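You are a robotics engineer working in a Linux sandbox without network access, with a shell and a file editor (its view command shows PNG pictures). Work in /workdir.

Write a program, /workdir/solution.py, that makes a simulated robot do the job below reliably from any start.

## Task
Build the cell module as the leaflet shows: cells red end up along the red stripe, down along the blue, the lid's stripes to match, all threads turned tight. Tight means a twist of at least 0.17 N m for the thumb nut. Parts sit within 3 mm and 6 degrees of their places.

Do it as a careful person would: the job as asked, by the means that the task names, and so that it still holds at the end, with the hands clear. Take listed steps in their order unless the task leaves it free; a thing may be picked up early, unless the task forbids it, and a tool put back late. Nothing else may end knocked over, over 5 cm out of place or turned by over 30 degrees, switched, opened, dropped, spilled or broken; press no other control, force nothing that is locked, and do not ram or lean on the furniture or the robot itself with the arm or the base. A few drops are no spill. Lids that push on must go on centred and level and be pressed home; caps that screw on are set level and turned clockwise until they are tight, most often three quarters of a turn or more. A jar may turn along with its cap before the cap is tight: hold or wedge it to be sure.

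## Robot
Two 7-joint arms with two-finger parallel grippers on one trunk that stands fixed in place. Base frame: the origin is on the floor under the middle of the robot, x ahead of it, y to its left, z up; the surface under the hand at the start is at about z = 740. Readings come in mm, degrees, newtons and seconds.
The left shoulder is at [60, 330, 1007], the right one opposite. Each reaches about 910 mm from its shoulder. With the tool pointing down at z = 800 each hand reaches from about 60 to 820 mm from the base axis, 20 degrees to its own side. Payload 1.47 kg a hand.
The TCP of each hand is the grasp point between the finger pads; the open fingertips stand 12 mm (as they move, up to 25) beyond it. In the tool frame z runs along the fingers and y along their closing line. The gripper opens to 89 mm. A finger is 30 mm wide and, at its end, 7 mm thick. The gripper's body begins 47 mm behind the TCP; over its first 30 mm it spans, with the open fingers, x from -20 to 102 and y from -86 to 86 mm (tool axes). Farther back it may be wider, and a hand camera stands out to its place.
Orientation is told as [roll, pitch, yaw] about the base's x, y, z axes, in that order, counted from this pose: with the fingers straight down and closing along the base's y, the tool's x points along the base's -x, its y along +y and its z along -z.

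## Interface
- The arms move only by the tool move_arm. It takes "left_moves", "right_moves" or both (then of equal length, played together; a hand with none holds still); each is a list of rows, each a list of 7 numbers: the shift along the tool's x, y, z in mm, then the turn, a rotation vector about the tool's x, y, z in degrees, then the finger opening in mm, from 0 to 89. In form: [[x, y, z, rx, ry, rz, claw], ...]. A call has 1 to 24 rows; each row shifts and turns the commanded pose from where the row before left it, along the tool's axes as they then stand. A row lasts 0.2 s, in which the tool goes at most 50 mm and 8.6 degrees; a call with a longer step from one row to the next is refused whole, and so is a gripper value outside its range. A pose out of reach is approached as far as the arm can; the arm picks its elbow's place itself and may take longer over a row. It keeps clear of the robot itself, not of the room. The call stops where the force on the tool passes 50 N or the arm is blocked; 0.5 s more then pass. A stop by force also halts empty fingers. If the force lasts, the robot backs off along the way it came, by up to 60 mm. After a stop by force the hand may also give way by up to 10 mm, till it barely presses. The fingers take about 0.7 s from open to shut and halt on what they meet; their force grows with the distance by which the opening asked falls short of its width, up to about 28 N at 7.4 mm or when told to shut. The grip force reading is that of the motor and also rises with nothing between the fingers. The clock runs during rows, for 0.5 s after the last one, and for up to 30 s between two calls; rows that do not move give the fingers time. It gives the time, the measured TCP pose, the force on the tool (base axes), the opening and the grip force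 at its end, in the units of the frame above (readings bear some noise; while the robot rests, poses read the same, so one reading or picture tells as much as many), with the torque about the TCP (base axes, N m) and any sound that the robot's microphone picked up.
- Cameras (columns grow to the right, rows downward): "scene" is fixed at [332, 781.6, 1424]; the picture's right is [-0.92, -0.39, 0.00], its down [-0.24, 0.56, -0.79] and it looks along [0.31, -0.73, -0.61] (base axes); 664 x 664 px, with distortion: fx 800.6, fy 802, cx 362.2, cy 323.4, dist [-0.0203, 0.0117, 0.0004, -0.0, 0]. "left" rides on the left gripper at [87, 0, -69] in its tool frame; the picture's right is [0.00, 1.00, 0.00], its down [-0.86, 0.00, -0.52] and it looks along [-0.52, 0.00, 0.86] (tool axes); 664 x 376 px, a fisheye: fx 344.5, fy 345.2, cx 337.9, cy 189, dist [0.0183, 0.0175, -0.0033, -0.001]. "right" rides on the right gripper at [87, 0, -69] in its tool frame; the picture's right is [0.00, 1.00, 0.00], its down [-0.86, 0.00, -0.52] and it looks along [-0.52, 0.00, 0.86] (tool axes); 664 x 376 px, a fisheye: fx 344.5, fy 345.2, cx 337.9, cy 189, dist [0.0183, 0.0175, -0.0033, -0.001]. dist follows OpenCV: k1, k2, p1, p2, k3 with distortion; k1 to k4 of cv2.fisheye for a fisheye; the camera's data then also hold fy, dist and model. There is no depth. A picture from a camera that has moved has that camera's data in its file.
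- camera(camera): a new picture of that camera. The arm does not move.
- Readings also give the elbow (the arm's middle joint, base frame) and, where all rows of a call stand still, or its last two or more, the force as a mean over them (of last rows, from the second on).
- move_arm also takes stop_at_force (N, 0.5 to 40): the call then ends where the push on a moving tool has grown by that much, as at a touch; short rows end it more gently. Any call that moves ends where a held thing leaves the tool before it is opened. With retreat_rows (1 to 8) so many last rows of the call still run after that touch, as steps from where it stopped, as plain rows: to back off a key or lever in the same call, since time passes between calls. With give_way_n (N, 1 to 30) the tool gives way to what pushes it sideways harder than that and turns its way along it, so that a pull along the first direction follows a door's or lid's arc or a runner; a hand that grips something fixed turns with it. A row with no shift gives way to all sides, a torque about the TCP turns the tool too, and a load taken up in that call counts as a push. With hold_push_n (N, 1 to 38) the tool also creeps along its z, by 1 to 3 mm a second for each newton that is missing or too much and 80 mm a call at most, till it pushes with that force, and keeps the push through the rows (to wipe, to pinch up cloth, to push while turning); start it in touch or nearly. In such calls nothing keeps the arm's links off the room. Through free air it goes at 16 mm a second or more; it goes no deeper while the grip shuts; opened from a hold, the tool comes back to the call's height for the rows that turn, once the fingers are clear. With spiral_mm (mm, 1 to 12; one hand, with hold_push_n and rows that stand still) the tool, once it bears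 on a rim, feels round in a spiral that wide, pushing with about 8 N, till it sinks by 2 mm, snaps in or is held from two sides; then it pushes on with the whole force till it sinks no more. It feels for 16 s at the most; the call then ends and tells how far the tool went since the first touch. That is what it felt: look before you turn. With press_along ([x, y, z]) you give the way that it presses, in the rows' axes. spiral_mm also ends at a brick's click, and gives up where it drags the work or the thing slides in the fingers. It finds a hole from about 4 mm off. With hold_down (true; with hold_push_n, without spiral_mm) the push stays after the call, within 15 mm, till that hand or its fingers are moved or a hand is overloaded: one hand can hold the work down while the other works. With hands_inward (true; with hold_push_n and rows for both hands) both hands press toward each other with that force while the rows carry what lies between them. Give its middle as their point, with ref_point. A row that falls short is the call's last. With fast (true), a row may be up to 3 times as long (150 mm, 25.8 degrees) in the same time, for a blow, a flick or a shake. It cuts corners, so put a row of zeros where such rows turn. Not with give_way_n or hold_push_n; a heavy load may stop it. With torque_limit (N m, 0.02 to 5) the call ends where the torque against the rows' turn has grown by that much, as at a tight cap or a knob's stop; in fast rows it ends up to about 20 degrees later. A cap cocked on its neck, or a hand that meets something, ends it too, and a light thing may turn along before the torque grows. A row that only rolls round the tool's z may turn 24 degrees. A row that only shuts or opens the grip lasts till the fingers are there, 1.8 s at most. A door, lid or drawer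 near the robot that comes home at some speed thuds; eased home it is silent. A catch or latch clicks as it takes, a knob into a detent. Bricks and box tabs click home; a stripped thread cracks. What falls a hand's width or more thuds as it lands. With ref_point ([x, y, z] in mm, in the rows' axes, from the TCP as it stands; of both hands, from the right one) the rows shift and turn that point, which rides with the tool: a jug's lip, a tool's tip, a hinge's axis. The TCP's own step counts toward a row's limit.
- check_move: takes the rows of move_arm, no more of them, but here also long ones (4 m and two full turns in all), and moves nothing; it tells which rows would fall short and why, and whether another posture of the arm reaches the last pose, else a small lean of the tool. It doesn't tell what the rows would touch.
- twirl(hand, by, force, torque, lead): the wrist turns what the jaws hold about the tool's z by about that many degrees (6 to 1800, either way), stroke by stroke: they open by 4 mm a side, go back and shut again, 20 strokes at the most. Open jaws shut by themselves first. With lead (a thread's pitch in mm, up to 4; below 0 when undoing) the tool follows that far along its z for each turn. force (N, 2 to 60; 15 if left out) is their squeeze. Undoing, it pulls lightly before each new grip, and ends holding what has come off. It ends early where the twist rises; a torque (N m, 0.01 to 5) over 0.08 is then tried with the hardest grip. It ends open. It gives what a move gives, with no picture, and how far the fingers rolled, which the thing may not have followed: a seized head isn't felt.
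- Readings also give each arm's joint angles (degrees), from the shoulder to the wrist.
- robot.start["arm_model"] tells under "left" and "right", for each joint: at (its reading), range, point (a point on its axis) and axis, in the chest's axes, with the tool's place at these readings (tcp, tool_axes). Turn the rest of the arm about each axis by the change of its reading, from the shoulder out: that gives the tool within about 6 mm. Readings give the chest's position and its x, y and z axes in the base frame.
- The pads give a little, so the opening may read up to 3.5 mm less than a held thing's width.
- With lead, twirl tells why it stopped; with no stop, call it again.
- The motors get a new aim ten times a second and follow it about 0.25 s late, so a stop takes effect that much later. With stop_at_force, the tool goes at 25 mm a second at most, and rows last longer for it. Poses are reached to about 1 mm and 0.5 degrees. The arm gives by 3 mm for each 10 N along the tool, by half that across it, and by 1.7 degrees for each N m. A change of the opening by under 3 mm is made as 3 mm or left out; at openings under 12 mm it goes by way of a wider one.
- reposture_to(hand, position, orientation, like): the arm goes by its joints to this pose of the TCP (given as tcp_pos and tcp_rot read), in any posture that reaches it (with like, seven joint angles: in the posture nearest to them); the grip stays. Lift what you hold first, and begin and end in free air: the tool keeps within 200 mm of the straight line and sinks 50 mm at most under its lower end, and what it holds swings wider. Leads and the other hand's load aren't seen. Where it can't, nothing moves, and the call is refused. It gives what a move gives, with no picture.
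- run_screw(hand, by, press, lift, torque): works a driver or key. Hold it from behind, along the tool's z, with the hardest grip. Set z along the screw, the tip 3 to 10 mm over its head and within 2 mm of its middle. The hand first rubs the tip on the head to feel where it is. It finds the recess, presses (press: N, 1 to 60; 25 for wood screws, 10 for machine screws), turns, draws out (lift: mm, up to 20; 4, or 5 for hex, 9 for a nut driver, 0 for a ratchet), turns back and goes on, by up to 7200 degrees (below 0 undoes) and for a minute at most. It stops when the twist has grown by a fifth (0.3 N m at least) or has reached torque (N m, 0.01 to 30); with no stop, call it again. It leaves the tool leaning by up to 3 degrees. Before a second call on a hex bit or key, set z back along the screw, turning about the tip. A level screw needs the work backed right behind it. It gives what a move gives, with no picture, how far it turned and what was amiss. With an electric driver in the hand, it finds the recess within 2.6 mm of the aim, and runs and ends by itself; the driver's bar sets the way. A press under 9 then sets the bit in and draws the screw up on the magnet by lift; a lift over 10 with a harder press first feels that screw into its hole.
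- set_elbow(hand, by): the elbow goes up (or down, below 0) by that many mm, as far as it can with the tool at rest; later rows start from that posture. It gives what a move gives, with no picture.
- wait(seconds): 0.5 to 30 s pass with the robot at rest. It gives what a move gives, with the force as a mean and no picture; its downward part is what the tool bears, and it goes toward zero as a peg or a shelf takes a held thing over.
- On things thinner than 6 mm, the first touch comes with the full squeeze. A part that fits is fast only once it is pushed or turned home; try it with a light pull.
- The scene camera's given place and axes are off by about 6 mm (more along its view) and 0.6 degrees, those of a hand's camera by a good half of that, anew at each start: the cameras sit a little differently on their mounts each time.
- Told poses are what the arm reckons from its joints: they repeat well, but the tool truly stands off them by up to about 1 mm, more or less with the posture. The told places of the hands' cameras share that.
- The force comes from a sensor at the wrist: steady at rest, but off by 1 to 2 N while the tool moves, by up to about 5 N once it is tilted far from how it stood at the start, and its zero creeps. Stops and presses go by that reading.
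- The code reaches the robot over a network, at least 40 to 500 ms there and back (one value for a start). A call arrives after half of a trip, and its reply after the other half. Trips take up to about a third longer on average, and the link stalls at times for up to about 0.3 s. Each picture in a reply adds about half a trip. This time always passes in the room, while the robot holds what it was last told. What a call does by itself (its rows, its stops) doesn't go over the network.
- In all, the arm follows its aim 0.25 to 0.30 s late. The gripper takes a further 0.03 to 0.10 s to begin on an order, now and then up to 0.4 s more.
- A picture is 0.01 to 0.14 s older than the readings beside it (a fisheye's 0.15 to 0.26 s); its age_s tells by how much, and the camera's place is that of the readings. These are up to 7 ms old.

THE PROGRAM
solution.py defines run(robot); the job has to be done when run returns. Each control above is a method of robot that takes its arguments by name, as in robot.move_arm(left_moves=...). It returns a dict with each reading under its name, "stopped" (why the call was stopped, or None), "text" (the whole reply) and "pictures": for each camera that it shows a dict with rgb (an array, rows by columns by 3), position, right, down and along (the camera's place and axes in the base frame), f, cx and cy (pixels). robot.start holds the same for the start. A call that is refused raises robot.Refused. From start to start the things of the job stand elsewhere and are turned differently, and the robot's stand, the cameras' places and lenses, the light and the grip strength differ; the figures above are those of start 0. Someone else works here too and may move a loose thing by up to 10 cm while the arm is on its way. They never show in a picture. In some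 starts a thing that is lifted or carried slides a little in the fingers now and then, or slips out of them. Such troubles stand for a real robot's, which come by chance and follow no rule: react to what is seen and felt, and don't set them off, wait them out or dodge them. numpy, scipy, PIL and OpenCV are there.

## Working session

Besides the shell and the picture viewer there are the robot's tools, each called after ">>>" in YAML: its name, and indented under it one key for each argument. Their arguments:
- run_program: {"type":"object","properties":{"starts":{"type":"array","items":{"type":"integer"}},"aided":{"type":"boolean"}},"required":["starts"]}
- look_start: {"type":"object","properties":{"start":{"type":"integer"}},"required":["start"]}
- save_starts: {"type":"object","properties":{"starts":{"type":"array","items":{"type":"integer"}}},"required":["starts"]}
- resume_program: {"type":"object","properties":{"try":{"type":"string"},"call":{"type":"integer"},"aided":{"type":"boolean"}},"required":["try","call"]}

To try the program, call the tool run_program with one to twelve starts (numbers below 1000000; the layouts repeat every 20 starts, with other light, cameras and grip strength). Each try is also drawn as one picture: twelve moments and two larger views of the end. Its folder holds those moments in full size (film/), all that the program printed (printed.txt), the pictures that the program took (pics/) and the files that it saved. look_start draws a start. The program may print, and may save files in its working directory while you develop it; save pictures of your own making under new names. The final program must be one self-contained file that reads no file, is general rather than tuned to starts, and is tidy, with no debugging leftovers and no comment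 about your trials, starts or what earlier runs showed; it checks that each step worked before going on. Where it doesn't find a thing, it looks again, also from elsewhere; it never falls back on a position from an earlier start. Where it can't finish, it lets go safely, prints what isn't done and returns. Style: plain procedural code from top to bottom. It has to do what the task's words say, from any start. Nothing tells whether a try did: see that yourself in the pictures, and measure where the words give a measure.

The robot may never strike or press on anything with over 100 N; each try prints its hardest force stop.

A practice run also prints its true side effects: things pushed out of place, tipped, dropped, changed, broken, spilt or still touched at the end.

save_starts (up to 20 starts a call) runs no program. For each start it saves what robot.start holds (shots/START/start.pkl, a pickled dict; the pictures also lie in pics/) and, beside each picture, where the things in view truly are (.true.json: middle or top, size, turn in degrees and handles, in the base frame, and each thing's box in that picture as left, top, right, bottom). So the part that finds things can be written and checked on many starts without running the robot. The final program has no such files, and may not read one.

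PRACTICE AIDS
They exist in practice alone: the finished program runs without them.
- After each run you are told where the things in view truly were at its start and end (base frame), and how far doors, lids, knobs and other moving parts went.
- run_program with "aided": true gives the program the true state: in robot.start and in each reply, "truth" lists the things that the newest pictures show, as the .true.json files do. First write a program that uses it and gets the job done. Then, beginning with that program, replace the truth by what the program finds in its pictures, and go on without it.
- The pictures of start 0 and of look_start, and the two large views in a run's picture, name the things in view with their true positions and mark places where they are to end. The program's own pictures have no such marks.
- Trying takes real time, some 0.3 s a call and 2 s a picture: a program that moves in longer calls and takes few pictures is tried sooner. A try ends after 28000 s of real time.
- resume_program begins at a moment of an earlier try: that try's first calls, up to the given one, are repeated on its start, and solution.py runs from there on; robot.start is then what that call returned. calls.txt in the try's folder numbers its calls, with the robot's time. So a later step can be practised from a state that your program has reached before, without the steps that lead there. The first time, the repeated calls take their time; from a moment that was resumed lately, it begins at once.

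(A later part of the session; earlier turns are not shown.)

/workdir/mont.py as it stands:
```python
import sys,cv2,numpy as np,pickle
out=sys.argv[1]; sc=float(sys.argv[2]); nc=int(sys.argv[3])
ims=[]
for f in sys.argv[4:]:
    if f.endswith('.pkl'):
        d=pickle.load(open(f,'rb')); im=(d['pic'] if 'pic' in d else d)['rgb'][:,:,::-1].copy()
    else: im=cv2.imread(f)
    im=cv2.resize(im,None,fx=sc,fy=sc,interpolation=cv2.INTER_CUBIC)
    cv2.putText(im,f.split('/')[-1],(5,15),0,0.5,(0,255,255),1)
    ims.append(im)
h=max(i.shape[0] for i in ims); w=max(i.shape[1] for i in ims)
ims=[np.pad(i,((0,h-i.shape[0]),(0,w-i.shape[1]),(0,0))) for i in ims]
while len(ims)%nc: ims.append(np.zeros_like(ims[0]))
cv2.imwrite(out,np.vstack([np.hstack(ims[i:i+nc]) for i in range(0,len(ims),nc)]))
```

>>> run_program:
  starts: [3]
  aided: true

```text
start 3: the program ran to its end; ended at 167 s after 109 calls; force stops 0; side effects: none; picture: runs/003_start3/film.png
truly, at the start (base frame, mm): battery cell middle [413.0, 281.0, 772.0], turned -169.0 degrees; battery cell middle [630.0, 251.0, 778.0], turned -105.0 degrees; battery cell middle [619.0, 212.0, 778.0], turned -105.0 degrees; battery cell middle [449.0, 123.0, 772.0], turned -151.0 degrees; battery cell middle [691.0, 276.0, 778.0], turned -105.0 degrees; battery cell middle [680.0, 237.0, 778.0], turned -105.0 degrees; battery cell middle [670.0, 199.0, 778.0], turned -105.0 degrees; battery cell middle [646.0, -14.0, 772.0], turned 24.0 degrees; protection board middle [383.0, -30.0, 766.0], turned -94.0 degrees; contact lid middle [608.0, -153.0, 752.0], turned -92.0 degrees; thumb nut middle [611.0, -313.0, 746.0], turned -119.0 degrees; thumb nut middle [686.0, -259.0, 746.0], turned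 179.0 degrees; board rest middle [383.0, -30.0, 748.0], turned -94.0 degrees; cell frame middle [550.0, 30.0, 788.0], turned -90.0 degrees; cell block middle [650.0, 225.0, 751.0], turned -105.0 degrees
truly, at the end (base frame, mm): battery cell middle [413.0, 281.0, 772.0], turned -169.0 degrees; battery cell middle [630.0, 251.0, 778.0], turned -105.0 degrees; battery cell middle [619.0, 212.0, 778.0], turned -105.0 degrees; battery cell middle [449.0, 123.0, 772.0], turned -151.0 degrees; battery cell middle [691.0, 276.0, 778.0], turned -105.0 degrees; battery cell middle [680.0, 237.0, 778.0], turned -105.0 degrees; battery cell middle [670.0, 199.0, 778.0], turned -105.0 degrees; battery cell middle [646.0, -14.0, 772.0], turned 24.0 degrees; protection board middle [383.0, -30.0, 766.0], turned -94.0 degrees; contact lid middle [608.0, -153.0, 752.0], turned -92.0 degrees; thumb nut middle [611.0, -313.0, 746.0], turned -119.0 degrees; thumb nut middle [686.0, -259.0, 746.0], turned 179.0 degrees; board rest middle [383.0, -30.0, 748.0], turned -94.0 degrees; cell frame middle [550.0, 30.0, 788.0], turned -90.0 degrees; cell block middle [650.0, 225.0, 751.0], turned -105.0 degrees; module leaflet middle [862.0, -47.0, 873.0], turned -89.0 degrees
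 49.4, 868.1] [0.1, -0.1, 89.9] F [-0.4, 0.2, -0.1] T [-0.04, -0.05, 0.0] w 88.8 0.0 [153.7, -56.5, -102.0, 98.0, -57.3, 75.8, -26.4] None 128.0
move [550.  80. 870.] left -> [550.2, 80.6, 869.9] [0.1, 19.9, 89.9] F [-0.3, 0.0, -0.1] T [0.02, -0.02, 0.03] w 88.8 0.0 [133.5, -64.8, -94.7, 111.2, -56.6, 60.1, -33.1] None 130.3
move [535.9  44.1 870. ] left -> [536.1, 44.2, 870.3] [-0.2, -0.1, 135.2] F [-0.4, 0.1, 0.1] T [-0.01, -0.06, -0.01] w 88.8 0.1 [154.8, -49.0, -106.8, 101.2, -50.4, 70.2, 17.5] None 133.6
move [530.  30. 870.] left -> [529.8, 29.9, 870.3] [0.2, -0.1, 179.9] F [-0.3, 0.3, -0.1] T [-0.05, -0.05, 0.0] w 88.8 0.0 [159.1, -43.6, -112.8, 101.5, -43.9, 65.9, 60.3] None 136.6
move [550.  50. 900.] left -> [549.8, 50.4, 899.8] [-0.2, 0.1, 90.0] F [-0.5, 0.2, 0.0] T [-0.05, -0.06, 0.0] w 88.8 0.0 [152.7, -54.4, -99.3, 96.6, -55.1, 78.4, -27.3] None 140.7
move [450 250 950] left -> [449.8, 250.0, 950.9] [0.1, -0.1, 90.2] F [-0.3, 0.2, 0.0] T [-0.04, -0.05, 0.0] w 88.8 0.1 [100.1, -56.2, -68.4, 128.6, -51.0, 84.0, -36.7] None 143.6
move [ 450 -120  950] right -> [448.6, -119.4, 950.3] [0.0, 0.1, 0.4] F [0.3, 0.2, 0.2] T [-0.03, 0.05, 0.0] w 88.8 0.1 [37.8, -4.1, -9.2, 124.4, -0.7, 59.8, -151.4] None 146.0
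move [450 250 950] left -> [450.0, 250.0, 949.7] [0.0, -0.1, -0.3] F [-0.3, 0.2, -0.1] T [-0.04, -0.05, 0.0] w 88.8 0.1 [107.5, -72.0, -66.0, 127.3, -61.1, 96.8, -119.8] None 149.8
move [450 250 950] left -> [450.3, 249.8, 949.5] [-0.1, 0.0, -44.9] F [-0.3, 0.2, -0.1] T [-0.04, -0.04, 0.0] w 88.8 0.0 [111.4, -79.3, -64.0, 126.5, -65.3, 103.6, -161.6] None 152.4
move [450 150 980] left -> [449.4, 203.4, 964.0] [-6.0, -24.3, -62.4] F [0.1, 0.1, 0.2] T [-0.02, 0.02, 0.01] w 88.8 0.1 [118.9, -115.6, -51.7, 133.4, -79.3, 110.0, -175.3] None 154.3
move [ 450 -120  950] right -> [450.9, -119.9, 950.4] [0.0, 0.1, -0.1] F [-0.2, 0.2, 0.0] T [-0.03, -0.03, 0.0] w 88.8 0.1 [37.7, -3.8, -9.3, 124.0, -0.6, 59.8, -151.1] None 156.3
move [ 450 -120  950] right -> [449.1, -120.3, 950.9] [0.4, 0.0, -89.9] F [-0.3, -0.1, 0.1] T [0.03, -0.04, 0.0] w 88.8 0.0 [33.6, -4.4, -5.0, 124.7, -0.7, 59.4, -61.2] None 161.2
move [ 450 -120  950] right -> [449.8, -120.3, 949.3] [0.0, 0.2, -90.4] F [0.1, 0.1, 0.3] T [-0.01, 0.02, 0.0] w 40.0 0.1 [33.4, -4.0, -5.2, 124.5, -0.2, 59.5, -61.3] None 163.9
move [ 450 -120  950] right -> [450.3, -119.5, 950.2] [-0.3, -0.2, -89.8] F [0.3, 0.4, 0.5] T [-0.06, 0.03, 0.0] w 18.0 0.1 [33.5, -3.6, -5.0, 123.8, -0.5, 60.2, -61.4] None 166.6
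```

```bash
cd /workdir && head -85 runs/003_start3/printed.txt | cut -c1-230; cd runs/003_start3;  python3 ../../mont.py ../../v/a.png 1.2 2 fr01.pkl fr02.pkl fr05.pkl fr06.pkl fr08.pkl fr09.pkl; python3 ../../mont.py ../../v/b.png 1 2 gs0.pkl gs1.pkl gs2.pkl gs3.pkl
```

```text
move [ 400  450 1050] left -> [400.1, 450.4, 1050.2] [0.0, 0.0, 0.0] F [0.0, 0.0, 0.0] T [0.0, 0.0, -0.01] w 88.8 0.2 [70.0, -62.0, -53.0, 121.3, -46.1, 102.2, -154.2] None 2.3
move [570.  30. 900.] right -> [569.7, 30.1, 899.7] [0.0, 0.1, -0.1] F [0.2, 0.1, -0.1] T [-0.02, 0.03, 0.01] w 88.8 0.0 [43.8, 34.0, -11.6, 81.7, 7.2, 65.1, -148.8] None 4.9
move [580.  30. 868.] right -> [580.0, 29.5, 868.4] [0.0, 0.1, -0.1] F [0.2, 0.4, 0.6] T [-0.06, 0.03, 0.01] w 88.8 0.0 [42.6, 37.4, -10.9, 81.3, 7.5, 62.0, -149.5] None 6.8
move [590.  30. 870.] right -> [588.9, 30.0, 869.5] [0.2, 19.7, 0.4] F [-0.2, 0.0, 0.4] T [-0.01, -0.05, 0.01] w 88.8 0.1 [31.3, 66.4, -4.3, 28.6, 13.8, 102.2, -150.5] None 9.4
move [540.  30. 880.] right -> [541.6, 30.4, 880.1] [-0.1, -20.1, -0.2] F [0.1, 0.5, 0.7] T [-0.07, 0.05, -0.02] w 88.8 0.1 [56.0, 21.9, -17.6, 110.0, -11.6, 34.3, -130.5] None 12.3
move [564.1  15.9 870. ] right -> [563.7, 15.9, 870.3] [-0.1, 0.0, -44.8] F [0.2, 0.6, 0.0] T [-0.09, 0.03, 0.01] w 88.8 0.1 [47.0, 33.5, -16.0, 88.0, 10.1, 60.0, -106.8] None 15.5
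move [550.  10. 868.] right -> [550.4, 10.5, 867.9] [-0.1, 0.1, -90.1] F [0.1, 0.5, 0.1] T [-0.08, 0.02, 0.01] w 88.8 0.1 [54.6, 32.1, -24.6, 92.7, 15.2, 58.6, -64.6] None 18.4
move [550. -20. 870.] right -> [550.1, -20.6, 870.4] [0.2, 19.9, -90.2] F [-0.1, 0.5, 0.5] T [-0.11, -0.01, 0.0] w 88.8 0.1 [43.2, 22.3, -17.6, 108.4, 34.6, 45.9, -86.0] None 20.8
move [535.9  15.9 870. ] right -> [535.1, 16.0, 869.9] [-0.2, -0.1, -134.8] F [0.1, 0.6, 0.0] T [-0.09, 0.02, 0.01] w 88.8 0.1 [61.2, 31.6, -30.8, 94.9, 18.5, 58.7, -20.8] None 24.0
move [530.  30. 870.] right -> [530.4, 30.4, 869.3] [0.1, 0.0, -179.9] F [0.3, 0.7, 0.1] T [-0.11, 0.05, 0.01] w 88.8 0.1 [68.4, 35.0, -38.8, 93.3, 24.4, 60.5, 22.3] None 26.9
move [500.  30. 870.] right -> [499.9, 30.0, 870.2] [0.2, 20.0, -179.8] F [0.0, 0.7, 0.5] T [-0.09, 0.04, -0.03] w 88.8 0.2 [90.5, 25.4, -50.4, 117.9, 10.0, 31.2, 37.3] None 29.3
move [535.9  44.1 870. ] right -> [535.5, 44.1, 869.7] [-0.2, -0.1, 134.7] F [-0.2, 0.8, 0.2] T [-0.11, -0.03, 0.0] w 88.8 0.1 [72.8, 40.2, -45.9, 89.2, 31.3, 63.8, 64.9] None 32.4
move [535.9  15.9 900. ] right -> [536.3, 15.5, 899.8] [0.1, 0.1, -134.7] F [0.0, 0.4, 0.1] T [-0.07, 0.0, 0.01] w 88.8 0.1 [61.2, 29.5, -31.2, 92.9, 16.7, 62.2, -19.8] None 36.5
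move [564.1  15.9 900. ] right -> [564.3, 15.6, 900.2] [0.0, 0.0, -45.2] F [0.0, 0.5, 0.2] T [-0.08, 0.01, 0.0] w 88.8 0.1 [45.7, 31.5, -14.6, 86.0, 8.5, 63.7, -105.5] None 40.6
move [ 450 -250  950] right -> [450.7, -249.7, 950.1] [-0.1, 0.4, 0.1] F [-0.1, 0.4, 0.5] T [-0.06, -0.01, 0.01] w 88.8 0.0 [35.1, -13.0, -22.2, 132.5, -5.7, 60.2, -163.8] None 43.7
[0.3, 0, 0] right -> [450.8, -249.6, 950.1] [-0.1, 0.4, 0.1] F [0.0, 0.4, 0.4] T [-0.05, 0.0, 0.0] w 88.8 0.0 [35.2, -13.0, -22.2, 132.5, -5.7, 60.2, -163.8] None 45.3
[0.3, 0, 0] right -> [450.8, -249.6, 950.1] [-0.1, 0.4, 0.1] F [-0.1, 0.4, 0.4] T [-0.06, 0.0, 0.01] w 88.8 0.0 [35.2, -13.0, -22.2, 132.5, -5.7, 60.2, -163.8] None 46.9
[0.3, 0, 0] right -> [450.8, -249.6, 950.1] [-0.1, 0.4, 0.1] F [0.0, 0.4, 0.4] T [-0.06, 0.01, 0.0] w 88.8 0.1 [35.2, -13.0, -22.2, 132.5, -5.7, 60.2, -163.8] None 48.5
[0, 0.5, 0] right -> [449.6, -249.1, 950.1] [-0.1, 0.4, 0.1] F [0.4, 0.3, 0.3] T [-0.05, 0.06, 0.0] w 88.8 0.0 [35.2, -13.2, -22.2, 132.6, -5.7, 60.2, -163.6] None 50.1
[0, -0.5, 0] right -> [449.7, -249.2, 950.1] [-0.1, 0.4, 0.1] F [0.5, 0.3, 0.1] T [-0.05, 0.08, 0.01] w 88.8 0.0 [35.2, -13.2, -22.2, 132.6, -5.7, 60.2, -163.6] None 51.7
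[0, 0, 0.5] right -> [449.4, -250.3, 950.1] [-0.1, 0.4, 0.1] F [0.6, 0.2, 0.2] T [-0.03, 0.1, 0.0] w 88.8 0.2 [35.1, -13.3, -22.2, 132.7, -5.8, 60.2, -163.7] None 53.3
[0, 0, 0] right -> [449.4, -250.3, 950.1] [-0.1, 0.4, 0.1] F [0.6, 0.3, 0.2] T [-0.04, 0.09, 0.0] w 88.8 0.1 [35.1, -13.3, -22.2, 132.7, -5.8, 60.2, -163.7] None 55.0
[0, 0, 0] right -> [449.4, -250.3, 950.1] [-0.1, 0.4, 0.1] F [0.5, 0.4, 0.2] T [-0.05, 0.09, 0.01] w 88.8 0.1 [35.1, -13.3, -22.2, 132.7, -5.8, 60.2, -163.7] None 56.5
[-1, 0, 0] right -> [450.7, -249.7, 950.1] [-0.1, 0.4, 0.1] F [0.5, 0.1, 0.0] T [-0.01, 0.08, 0.01] w 88.8 0.0 [35.1, -13.0, -22.2, 132.5, -5.7, 60.1, -163.8] None 58.1
[0, 0, 0] right -> [450.7, -249.7, 950.0] [-0.1, 0.4, 0.1] F [0.4, 0.0, 0.2] T [0.0, 0.06, 0.0] w 88.8 0.2 [35.1, -13.0, -22.2, 132.5, -5.7, 60.1, -163.8] None 59.6
move [ 400 -200  790] right -> [400.8, -200.6, 790.1] [0.1, -0.4, 0.0] F [0.3, 0.6, 0.0] T [-0.09, 0.05, 0.0] w 88.8 0.0 [38.9, 0.4, -18.1, 150.9, 0.2, 28.3, -159.4] None 62.2
move [ 400 -200  745] right -> [400.3, -199.9, 752.0] [0.0, -0.2, 0.1] F [-0.2, 0.0, 0.7] T [-0.06, -0.04, 0.01] w 88.8 0.1 [38.0, 8.2, -15.9, 151.0, 6.1, 21.1, -163.6] stopped in row 2 (right hand): the force on the tool changed 
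time: 65.2
left_tcp_pos: [399.9, 450.4, 1050.0]
left_tcp_rot: [0.0, 0.0, 0.0]
left_ft_force: [-0.2, 0.3, 0.1]
left_wrist_torque: [-0.05, -0.02, 0.01]
left_gripper_width: 88.8
left_finger_force: 0.0
left_joint angles: [69.9, -61.9, -53.0, 121.3, -46.1, 102.1, -154.3]
left_elbow: [15.9, 573.1, 1173.1]
right_tcp_pos: [400.3, -199.9, 752.0]
right_tcp_rot: [0.0, -0.2, 0.1]
right_ft_force: [-0.2, 0.0, 0.7]
right_wrist_torque: [-0.06, -0.04, 0.01]
right_gripper_width: 88.8
right_finger_force: 0.1
right_joint angles: [38.0, 8.2, -15.9, 151.0, 6.1, 21.1, -163.6]
right_elbow: [140.9, -285.0, 1290.2]
right joints allow a turn about the tool's z of: [360.0, -10.0]
chest position: [-0.1, -0.0, 1006.9]
chest axes: [[1.0, 0.0, 0.0], [0.0, 1.0, 0.0], [0.0, 0.0, 1.0]]
stopped in row 2 (right hand): the force on the tool changed by as much as was asked; the commanded pose now lies on the row's line, as far along as the tool got
wait right -> [400.1, -199.9, 751.9] [0.0, -0.2, 0.1] F [-0.2, 0.4, 0.5] T [-0.06, -0.05, 0.01] w 88.8 0.3 [38.0, 8.1, -16.0, 151.1, 6.0, 21.0, -163.5] None 66.5
move [ 400 -200  790] right -> [399.7, -200.1, 789.9] [0.0, 0.4, 0.1] F [0.0, 0.4, 0.1] T [-0.06, 0.0, 0.01] w 70.0 0.1 [38.1, 0.7, -17.2, 150.4, 0.6, 29.3, -159.6] None 68.4
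move [ 400 -200  745] right -> [400.3, -200.1, 758.5] [-0.1, 0.2, 0.0] F [-0.4, -0.2, 1.7] T [-0.05, -0.02, 0.01] w 69.6 0.1 [37.5, 7.0, -15.8, 150.7, 4.9, 22.9, -162.7] stopped in row 1 (right hand): the force on the tool changed
wait right -> [400.3, -199.8, 758.5] [-0.1, 0.2, 0.0] F [0.2, 0.2, 1.1] T [-0.08, 0.0, -0.01] w 69.6 0.0 [37.5, 7.0, -15.8, 150.7, 4.9, 22.8, -162.7] None 72.5
move [ 400 -200  790] right -> [399.5, -200.6, 789.7] [0.1, -0.4, 0.1] F [-0.2, 0.9, 0.2] T [-0.13, -0.02, 0.0] w 49.6 0.0 [37.6, 0.3, -16.7, 151.2, 0.1, 28.2, -159.3] None 74.5
move [ 400 -200  745] right -> [400.5, -200.3, 762.3] [0.1, -0.2, 0.0] F [-0.3, -0.1, 1.4] T [-0.05, 0.04, -0.01] w 49.9 0.0 [37.1, 5.9, -15.5, 151.1, 4.0, 23.1, -162.0] stopped in row 1 (right hand): the force on the tool changed
wait right -> [400.4, -200.3, 762.4] [0.1, -0.2, 0.0] F [0.2, -0.2, 0.9] T [-0.02, 0.03, 0.01] w 49.9 0.0 [37.1, 5.9, -15.6, 151.1, 4.0, 23.0, -162.0] None 78.3
move [ 400 -200  790] right -> [399.9, -200.0, 789.9] [-0.2, 0.4, 0.0] F [-0.1, 0.3, -0.1] T [-0.05, -0.01, 0.01] w 30.0 0.1 [37.0, 0.8, -15.9, 150.3, 0.4, 29.4, -159.4] None 80.3
move [ 400 -200  745] right -> [399.7, -199.6, 764.4] [-0.1, 0.1, 0.0] F [0.5, 0.2, 0.4] T [-0.05, 0.04, 0.0] w 30.0 0.0 [36.6, 5.5, -15.0, 150.9, 3.4, 23.8, -161.5] stopped in row 1 (right hand): the force on the tool changed by 
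wait right -> [399.9, -199.5, 764.5] [-0.1, 0.0, 0.0] F [0.1, 0.2, 0.2] T [-0.02, 0.03, 0.0] w 30.0 0.0 [36.6, 5.5, -15.0, 151.0, 3.4, 23.7, -161.5] None 83.9
move [ 400 -200  790] right -> [400.1, -199.8, 789.8] [-0.1, 0.0, 0.1] F [0.0, 0.3, 0.6] T [-0.04, 0.0, 0.0] w 24.0 0.0 [36.5, 0.6, -15.5, 150.7, 0.2, 28.8, -159.2] None 85.9
move [ 400 -200  745] right -> [399.4, -199.9, 764.7] [-0.1, 0.0, 0.0] F [-0.5, -0.1, 1.6] T [-0.03, 0.02, 0.01] w 24.0 0.1 [36.1, 5.4, -14.6, 151.0, 3.3, 23.8, -161.4] stopped in row 1 (right hand): the force on the tool changed 
wait right -> [399.4, -199.8, 764.7] [-0.1, 0.0, 0.1] F [-0.3, 0.2, 0.5] T [-0.04, 0.0, 0.01] w 24.0 0.0 [36.1, 5.4, -14.6, 151.0, 3.3, 23.8, -161.4] None 89.6
move [ 400 -200  790] right -> [401.0, -200.4, 790.1] [0.3, 0.2, -0.5] F [0.2, 0.6, 0.0] T [-0.08, 0.03, 0.0] w 18.0 0.0 [35.9, 0.6, -15.2, 150.5, 1.1, 28.9, -159.7] None 91.7
move [ 400 -200  745] right -> [399.9, -200.1, 764.7] [0.0, -0.2, 0.1] F [-0.4, -0.4, 1.8] T [-0.04, 0.09, 0.01] w 18.0 0.0 [35.7, 5.4, -14.3, 151.2, 3.2, 23.5, -161.5] stopped in row 2 (right hand): the force on the tool changed 
wait right -> [399.9, -200.0, 764.7] [0.1, -0.2, 0.1] F [0.2, -0.1, 0.7] T [-0.03, 0.07, 0.0] w 18.0 0.2 [35.7, 5.3, -14.3, 151.2, 3.2, 23.4, -161.5] None 95.4
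move [ 400 -200  790] right -> [400.6, -200.6, 790.1] [0.0, 0.1, 0.1] F [0.1, 0.3, 0.0] T [-0.03, 0.01, 0.0] w 10.0 0.1 [35.6, 0.6, -14.7, 150.6, 0.3, 29.0, -159.6] None 97.4
move [ 400 -200  745] right -> [399.6, -200.0, 765.0] [0.0, 0.1, 0.1] F [0.1, 0.1, 0.9] T [-0.03, 0.03, 0.01] w 10.0 0.0 [35.3, 5.5, -13.8, 150.9, 3.2, 23.9, -161.5] stopped in row 2 (right hand): the force on the tool changed by 
wait right -> [399.7, -199.9, 765.0] [0.0, 0.1, 0.1] F [0.1, 0.0, 0.9] T [-0.02, 0.01, 0.0] w 10.0 0.1 [35.3, 5.5, -13.8, 151.0, 3.2, 23.9, -161.5] None 101.1
move [ 400 -200  790] right -> [400.0, -199.7, 789.6] [0.0, -0.1, -0.2] F [0.3, 0.2, 0.2] T [-0.03, 0.05, 0.0] w 0.0 18.9 [35.2, 0.6, -14.2, 150.8, 0.3, 28.6, -159.0] None 103.1
move [ 400 -200  745] right -> [400.0, -199.8, 764.0] [0.0, 0.0, -0.2] F [-0.1, 0.3, 0.6] T [-0.07, -0.02, 0.0] w 0.0 18.4 [34.8, 5.6, -13.3, 151.0, 3.2, 23.6, -161.1] stopped in row 1 (right hand): the force on the tool changed b
wait right -> [399.9, -199.8, 764.0] [0.0, -0.1, -0.2] F [-0.1, 0.6, 0.3] T [-0.07, -0.02, 0.0] w 0.0 18.2 [34.8, 5.6, -13.3, 151.0, 3.2, 23.5, -161.2] None 106.9
move [ 400 -200  950] right -> [400.8, -200.1, 950.0] [0.0, 0.1, -0.2] F [-0.1, 0.2, 0.0] T [-0.03, -0.01, 0.0] w 88.8 0.1 [33.7, -19.6, -11.9, 139.1, -4.5, 60.2, -155.1] None 109.3
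move [ 400 -300  950] right -> [400.4, -299.8, 949.3] [0.0, 0.1, 0.0] F [-0.2, 0.2, 0.0] T [-0.03, -0.03, 0.0] w 88.8 0.0 [27.3, -25.5, -20.3, 143.0, -9.8, 61.6, -166.4] None 111.3
move [570.  30. 900.] left -> [570.3, 30.0, 900.0] [0.0, 0.0, 0.0] F [-0.6, 0.2, 0.1] T [-0.04, -0.09, 0.0] w 88.8 0.1 [161.6, -50.3, -109.2, 89.1, -48.6, 75.9, -121.6] None 114.9
move [580.  30. 868.] left -> [580.2, 30.1, 868.0] [0.0, 0.0, 0.0] F [-0.5, 0.2, 0.1] T [-0.04, -0.08, 0.0] w 88.8 0.1 [163.0, -53.6, -111.7, 88.6, -51.2, 73.5, -121.4] None 116.8
move [590.  30. 870.] left -> [589.5, 30.2, 870.1] [0.0, 18.8, 0.2] F [-0.4, 0.1, 0.0] T [0.02, -0.05, 0.0] w 88.8 0.1 [175.4, -72.8, -100.6, 55.3, -55.4, 103.4, -128.6] None 119.2
move [540.  30. 880.] left -> [539.8, 30.3, 880.2] [0.0, -20.0, -0.1] F [-0.6, 0.2, -0.1] T [-0.09, -0.1, 0.01] w 88.8 0.1 [147.4, -57.2, -93.7, 113.7, -81.1, 70.6, -98.0] None 121.9
move [564.1  44.1 870. ] left -> [564.5, 44.3, 869.9] [-0.2, 0.1, 45.0] F [-0.5, 0.0, 0.1] T [-0.01, -0.08, 0.0] w 88.8 0.0 [155.2, -61.4, -99.4, 93.7, -61.6, 79.8, -71.0] None 125.0
move [550.  50. 868.] left -> [549.7, 49.4, 868.1] [0.1, -0.1, 89.9] F [-0.4, 0.2, -0.1] T [-0.04, -0.05, 0.0] w 88.8 0.0 [153.7, -56.5, -102.0, 98.0, -57.3, 75.8, -26.4] None 128.0
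move [550.  80. 870.] left -> [550.2, 80.6, 869.9] [0.1, 19.9, 89.9] F [-0.3, 0.0, -0.1] T [0.02, -0.02, 0.03] w 88.8 0.0 [133.5, -64.8, -94.7, 111.2, -56.6, 60.1, -33.1] None 130.3
move [535.9  44.1 870. ] left -> [536.1, 44.2, 870.3] [-0.2, -0.1, 135.2] F [-0.4, 0.1, 0.1] T [-0.01, -0.06, -0.01] w 88.8 0.1 [154.8, -49.0, -106.8, 101.2, -50.4, 70.2, 17.5] None 133.6
move [530.  30. 870.] left -> [529.8, 29.9, 870.3] [0.2, -0.1, 179.9] F [-0.3, 0.3, -0.1] T [-0.05, -0.05, 0.0] w 88.8 0.0 [159.1, -43.6, -112.8, 101.5, -43.9, 65.9, 60.3] None 136.6
move [550.  50. 900.] left -> [549.8, 50.4, 899.8] [-0.2, 0.1, 90.0] F [-0.5, 0.2, 0.0] T [-0.05, -0.06, 0.0] w 88.8 0.0 [152.7, -54.4, -99.3, 96.6, -55.1, 78.4, -27.3] None 140.7
move [450 250 950] left -> [449.8, 250.0, 950.9] [0.1, -0.1, 90.2] F [-0.3, 0.2, 0.0] T [-0.04, -0.05, 0.0] w 88.8 0.1 [100.1, -56.2, -68.4, 128.6, -51.0, 84.0, -36.7] None 143.6
move [ 450 -120  950] right -> [448.6, -119.4, 950.3] [0.0, 0.1, 0.4] F [0.3, 0.2, 0.2] T [-0.03, 0.05, 0.0] w 88.8 0.1 [37.8, -4.1, -9.2, 124.4, -0.7, 59.8, -151.4] None 146.0
move [450 250 950] left -> [450.0, 250.0, 949.7] [0.0, -0.1, -0.3] F [-0.3, 0.2, -0.1] T [-0.04, -0.05, 0.0] w 88.8 0.1 [107.5, -72.0, -66.0, 127.3, -61.1, 96.8, -119.8] None 149.8
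```

View /workdir/v/a.png

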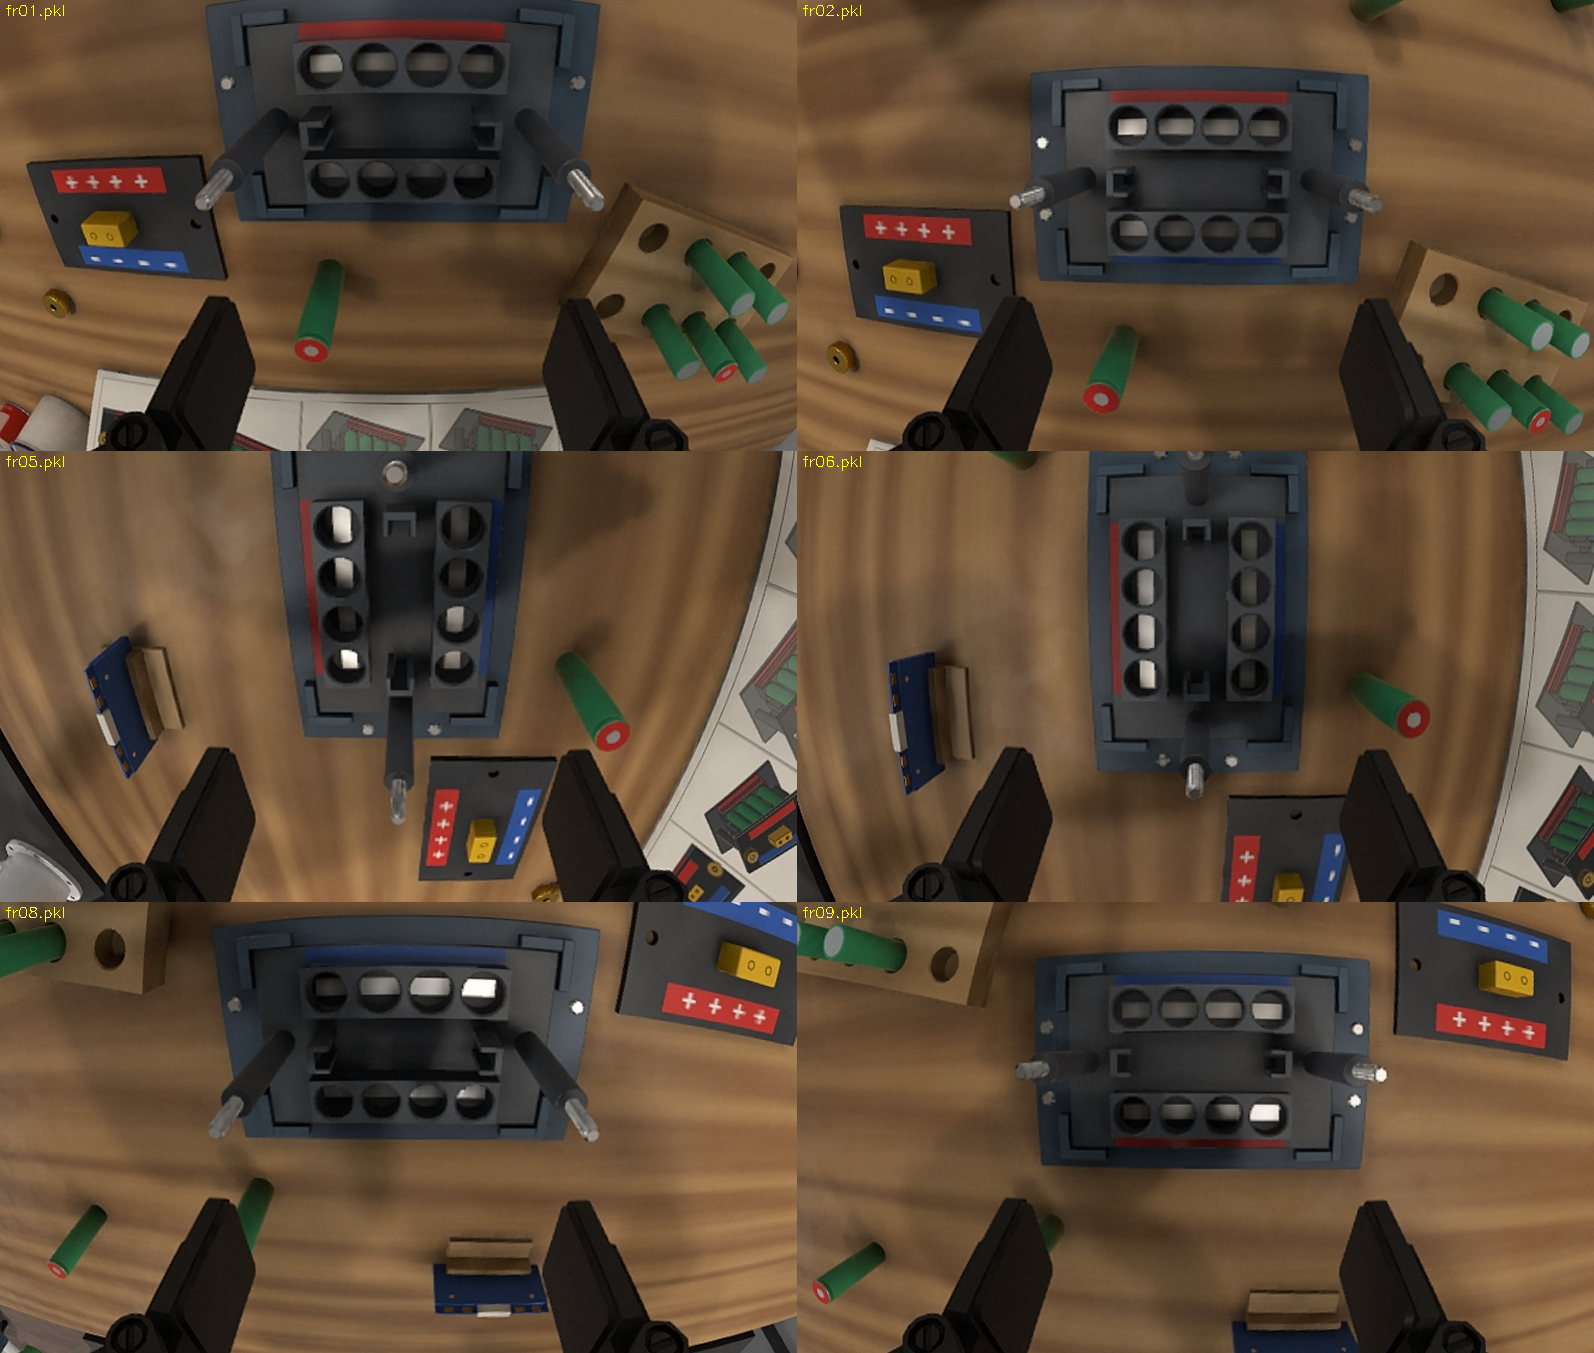

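View /workdir/v/b.png

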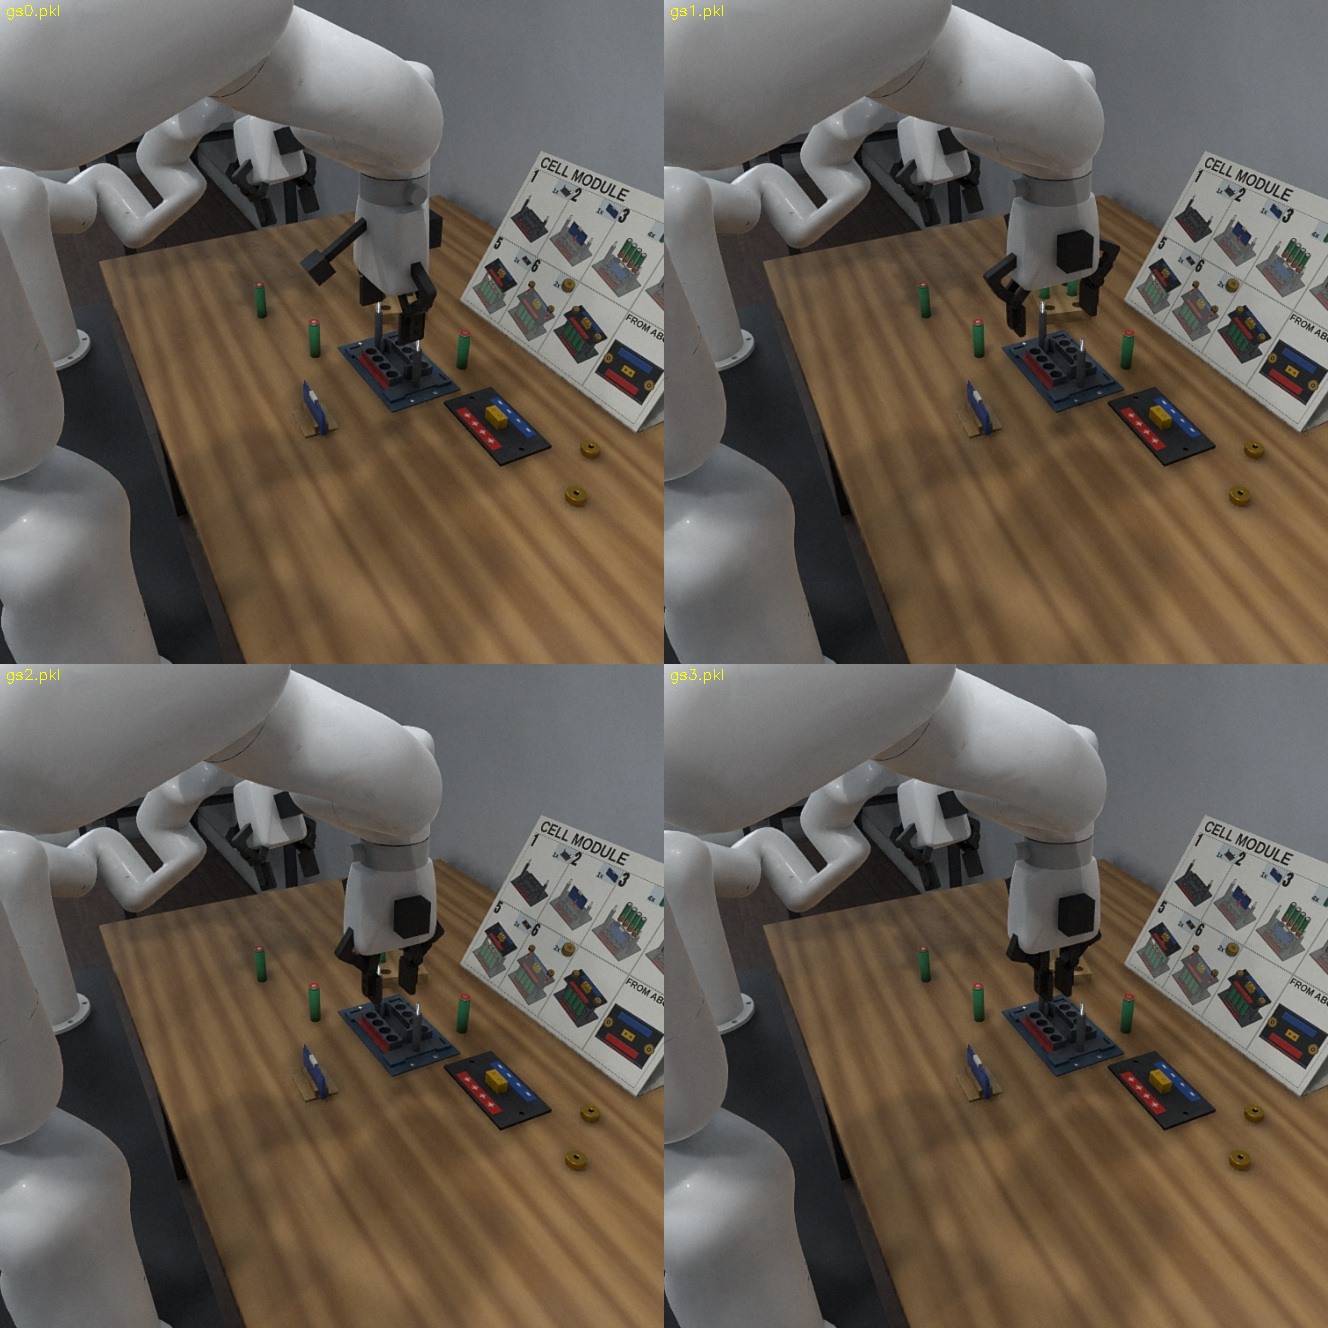

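```bash
cd /workdir && cat > vt.py <<'EOF'
import numpy as np, cv2, pickle
from scipy.spatial.transform import Rotation as Rot
from scipy.ndimage import map_coordinates
def load(f): return pickle.load(open(f,'rb'))
def mkcam(pic,corr=np.zeros(6)):
    A=np.array([pic['right'],pic['down'],pic['along']],float).T
    u,s,vt=np.linalg.svd(A); A=u@vt
    c=dict(pic); c['A']=A@Rot.from_rotvec(corr[3:],degrees=True).as_matrix(); c['C']=np.array(pic['position'],float)+A@corr[:3]
    return c
def project(c,P):
    q=(np.asarray(P,float)-c['C'])@c['A']
    k=c['dist']
    if c['model']=='fisheye':
        r=np.hypot(q[...,0],q[...,1])+1e-9; t=np.arctan2(r,q[...,2]); t2=t*t
        s=t*(1+t2*(k[0]+t2*(k[1]+t2*(k[2]+t2*k[3]))))/r
        x,y=q[...,0]*s,q[...,1]*s
    else:
        a,b=q[...,0]/q[...,2],q[...,1]/q[...,2]; r2=a*a+b*b; s=1+r2*(k[0]+r2*(k[1]+r2*k[4]))
        x=a*s+2*k[2]*a*b+k[3]*(r2+2*a*a); y=b*s+k[2]*(r2+2*b*b)+2*k[3]*a*b
    return np.stack([c['f']*x+c['cx'],c['fy']*y+c['cy']],-1)
def rays(c,uv):
    uv=np.asarray(uv,float); x=(uv[...,0]-c['cx'])/c['f']; y=(uv[...,1]-c['cy'])/c['fy']; k=c['dist']
    rd=np.hypot(x,y)+1e-9; t=rd.copy()
    if c['model']=='fisheye':
        for _ in range(8):
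            t2=t*t; t=rd/(1+t2*(k[0]+t2*(k[1]+t2*(k[2]+t2*k[3]))))
        d=np.stack([np.sin(t)*x/rd,np.sin(t)*y/rd,np.cos(t)],-1)
    else:
        for _ in range(8):
            t2=t*t; t=rd/(1+t2*(k[0]+t2*(k[1]+t2*k[4])))
        d=np.stack([t*x/rd,t*y/rd,np.ones_like(t)],-1); d/=np.linalg.norm(d,axis=-1,keepdims=True)
    return d@c['A'].T
def hit(c,uv,z):
    d=rays(c,uv); return c['C']+d*((z-c['C'][2])/d[...,2])[...,None]
def rect(c,O,U,V,nu,nv,res):
    a,b=np.meshgrid(np.arange(-nu,nu,res),np.arange(-nv,nv,res))
    P=np.array(O,float)+a[...,None]*np.array(U,float)+b[...,None]*np.array(V,float)
    uv=project(c,P).astype(np.float32)
    return cv2.remap(c['rgb'][:,:,::-1].copy(),uv[...,0],uv[...,1],cv2.INTER_CUBIC)
def grid(im,nu,nv,res,step=10,gain=1.0):
    im=np.clip(im.astype(float)*gain,0,255).astype(np.uint8)
    for a in range(-(int(nu)//step)*step,int(nu),step):
        for b in range(-(int(nv)//step)*step,int(nv),step):
            cv2.circle(im,(int(round((a+nu)/res)),int(round((b+nv)/res))),1,(0,255,255) if a and b else (255,0,255),-1)
    return im
EOF
python3 -c "
from vt import *
ims=[]
for n in ['fr02','fr09']:
    c=mkcam(load(f'runs/003_start3/{n}.pkl')['pic'])
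    ims.append(grid(rect(c,[550,30,743],[0,1,0],[1,0,0],100,70,0.125),100,70,0.125,gain=1.8))
cv2.imwrite('v/a.png',ims[0]);cv2.imwrite('v/b.png',ims[1])
"
```

```text
(no output)
```

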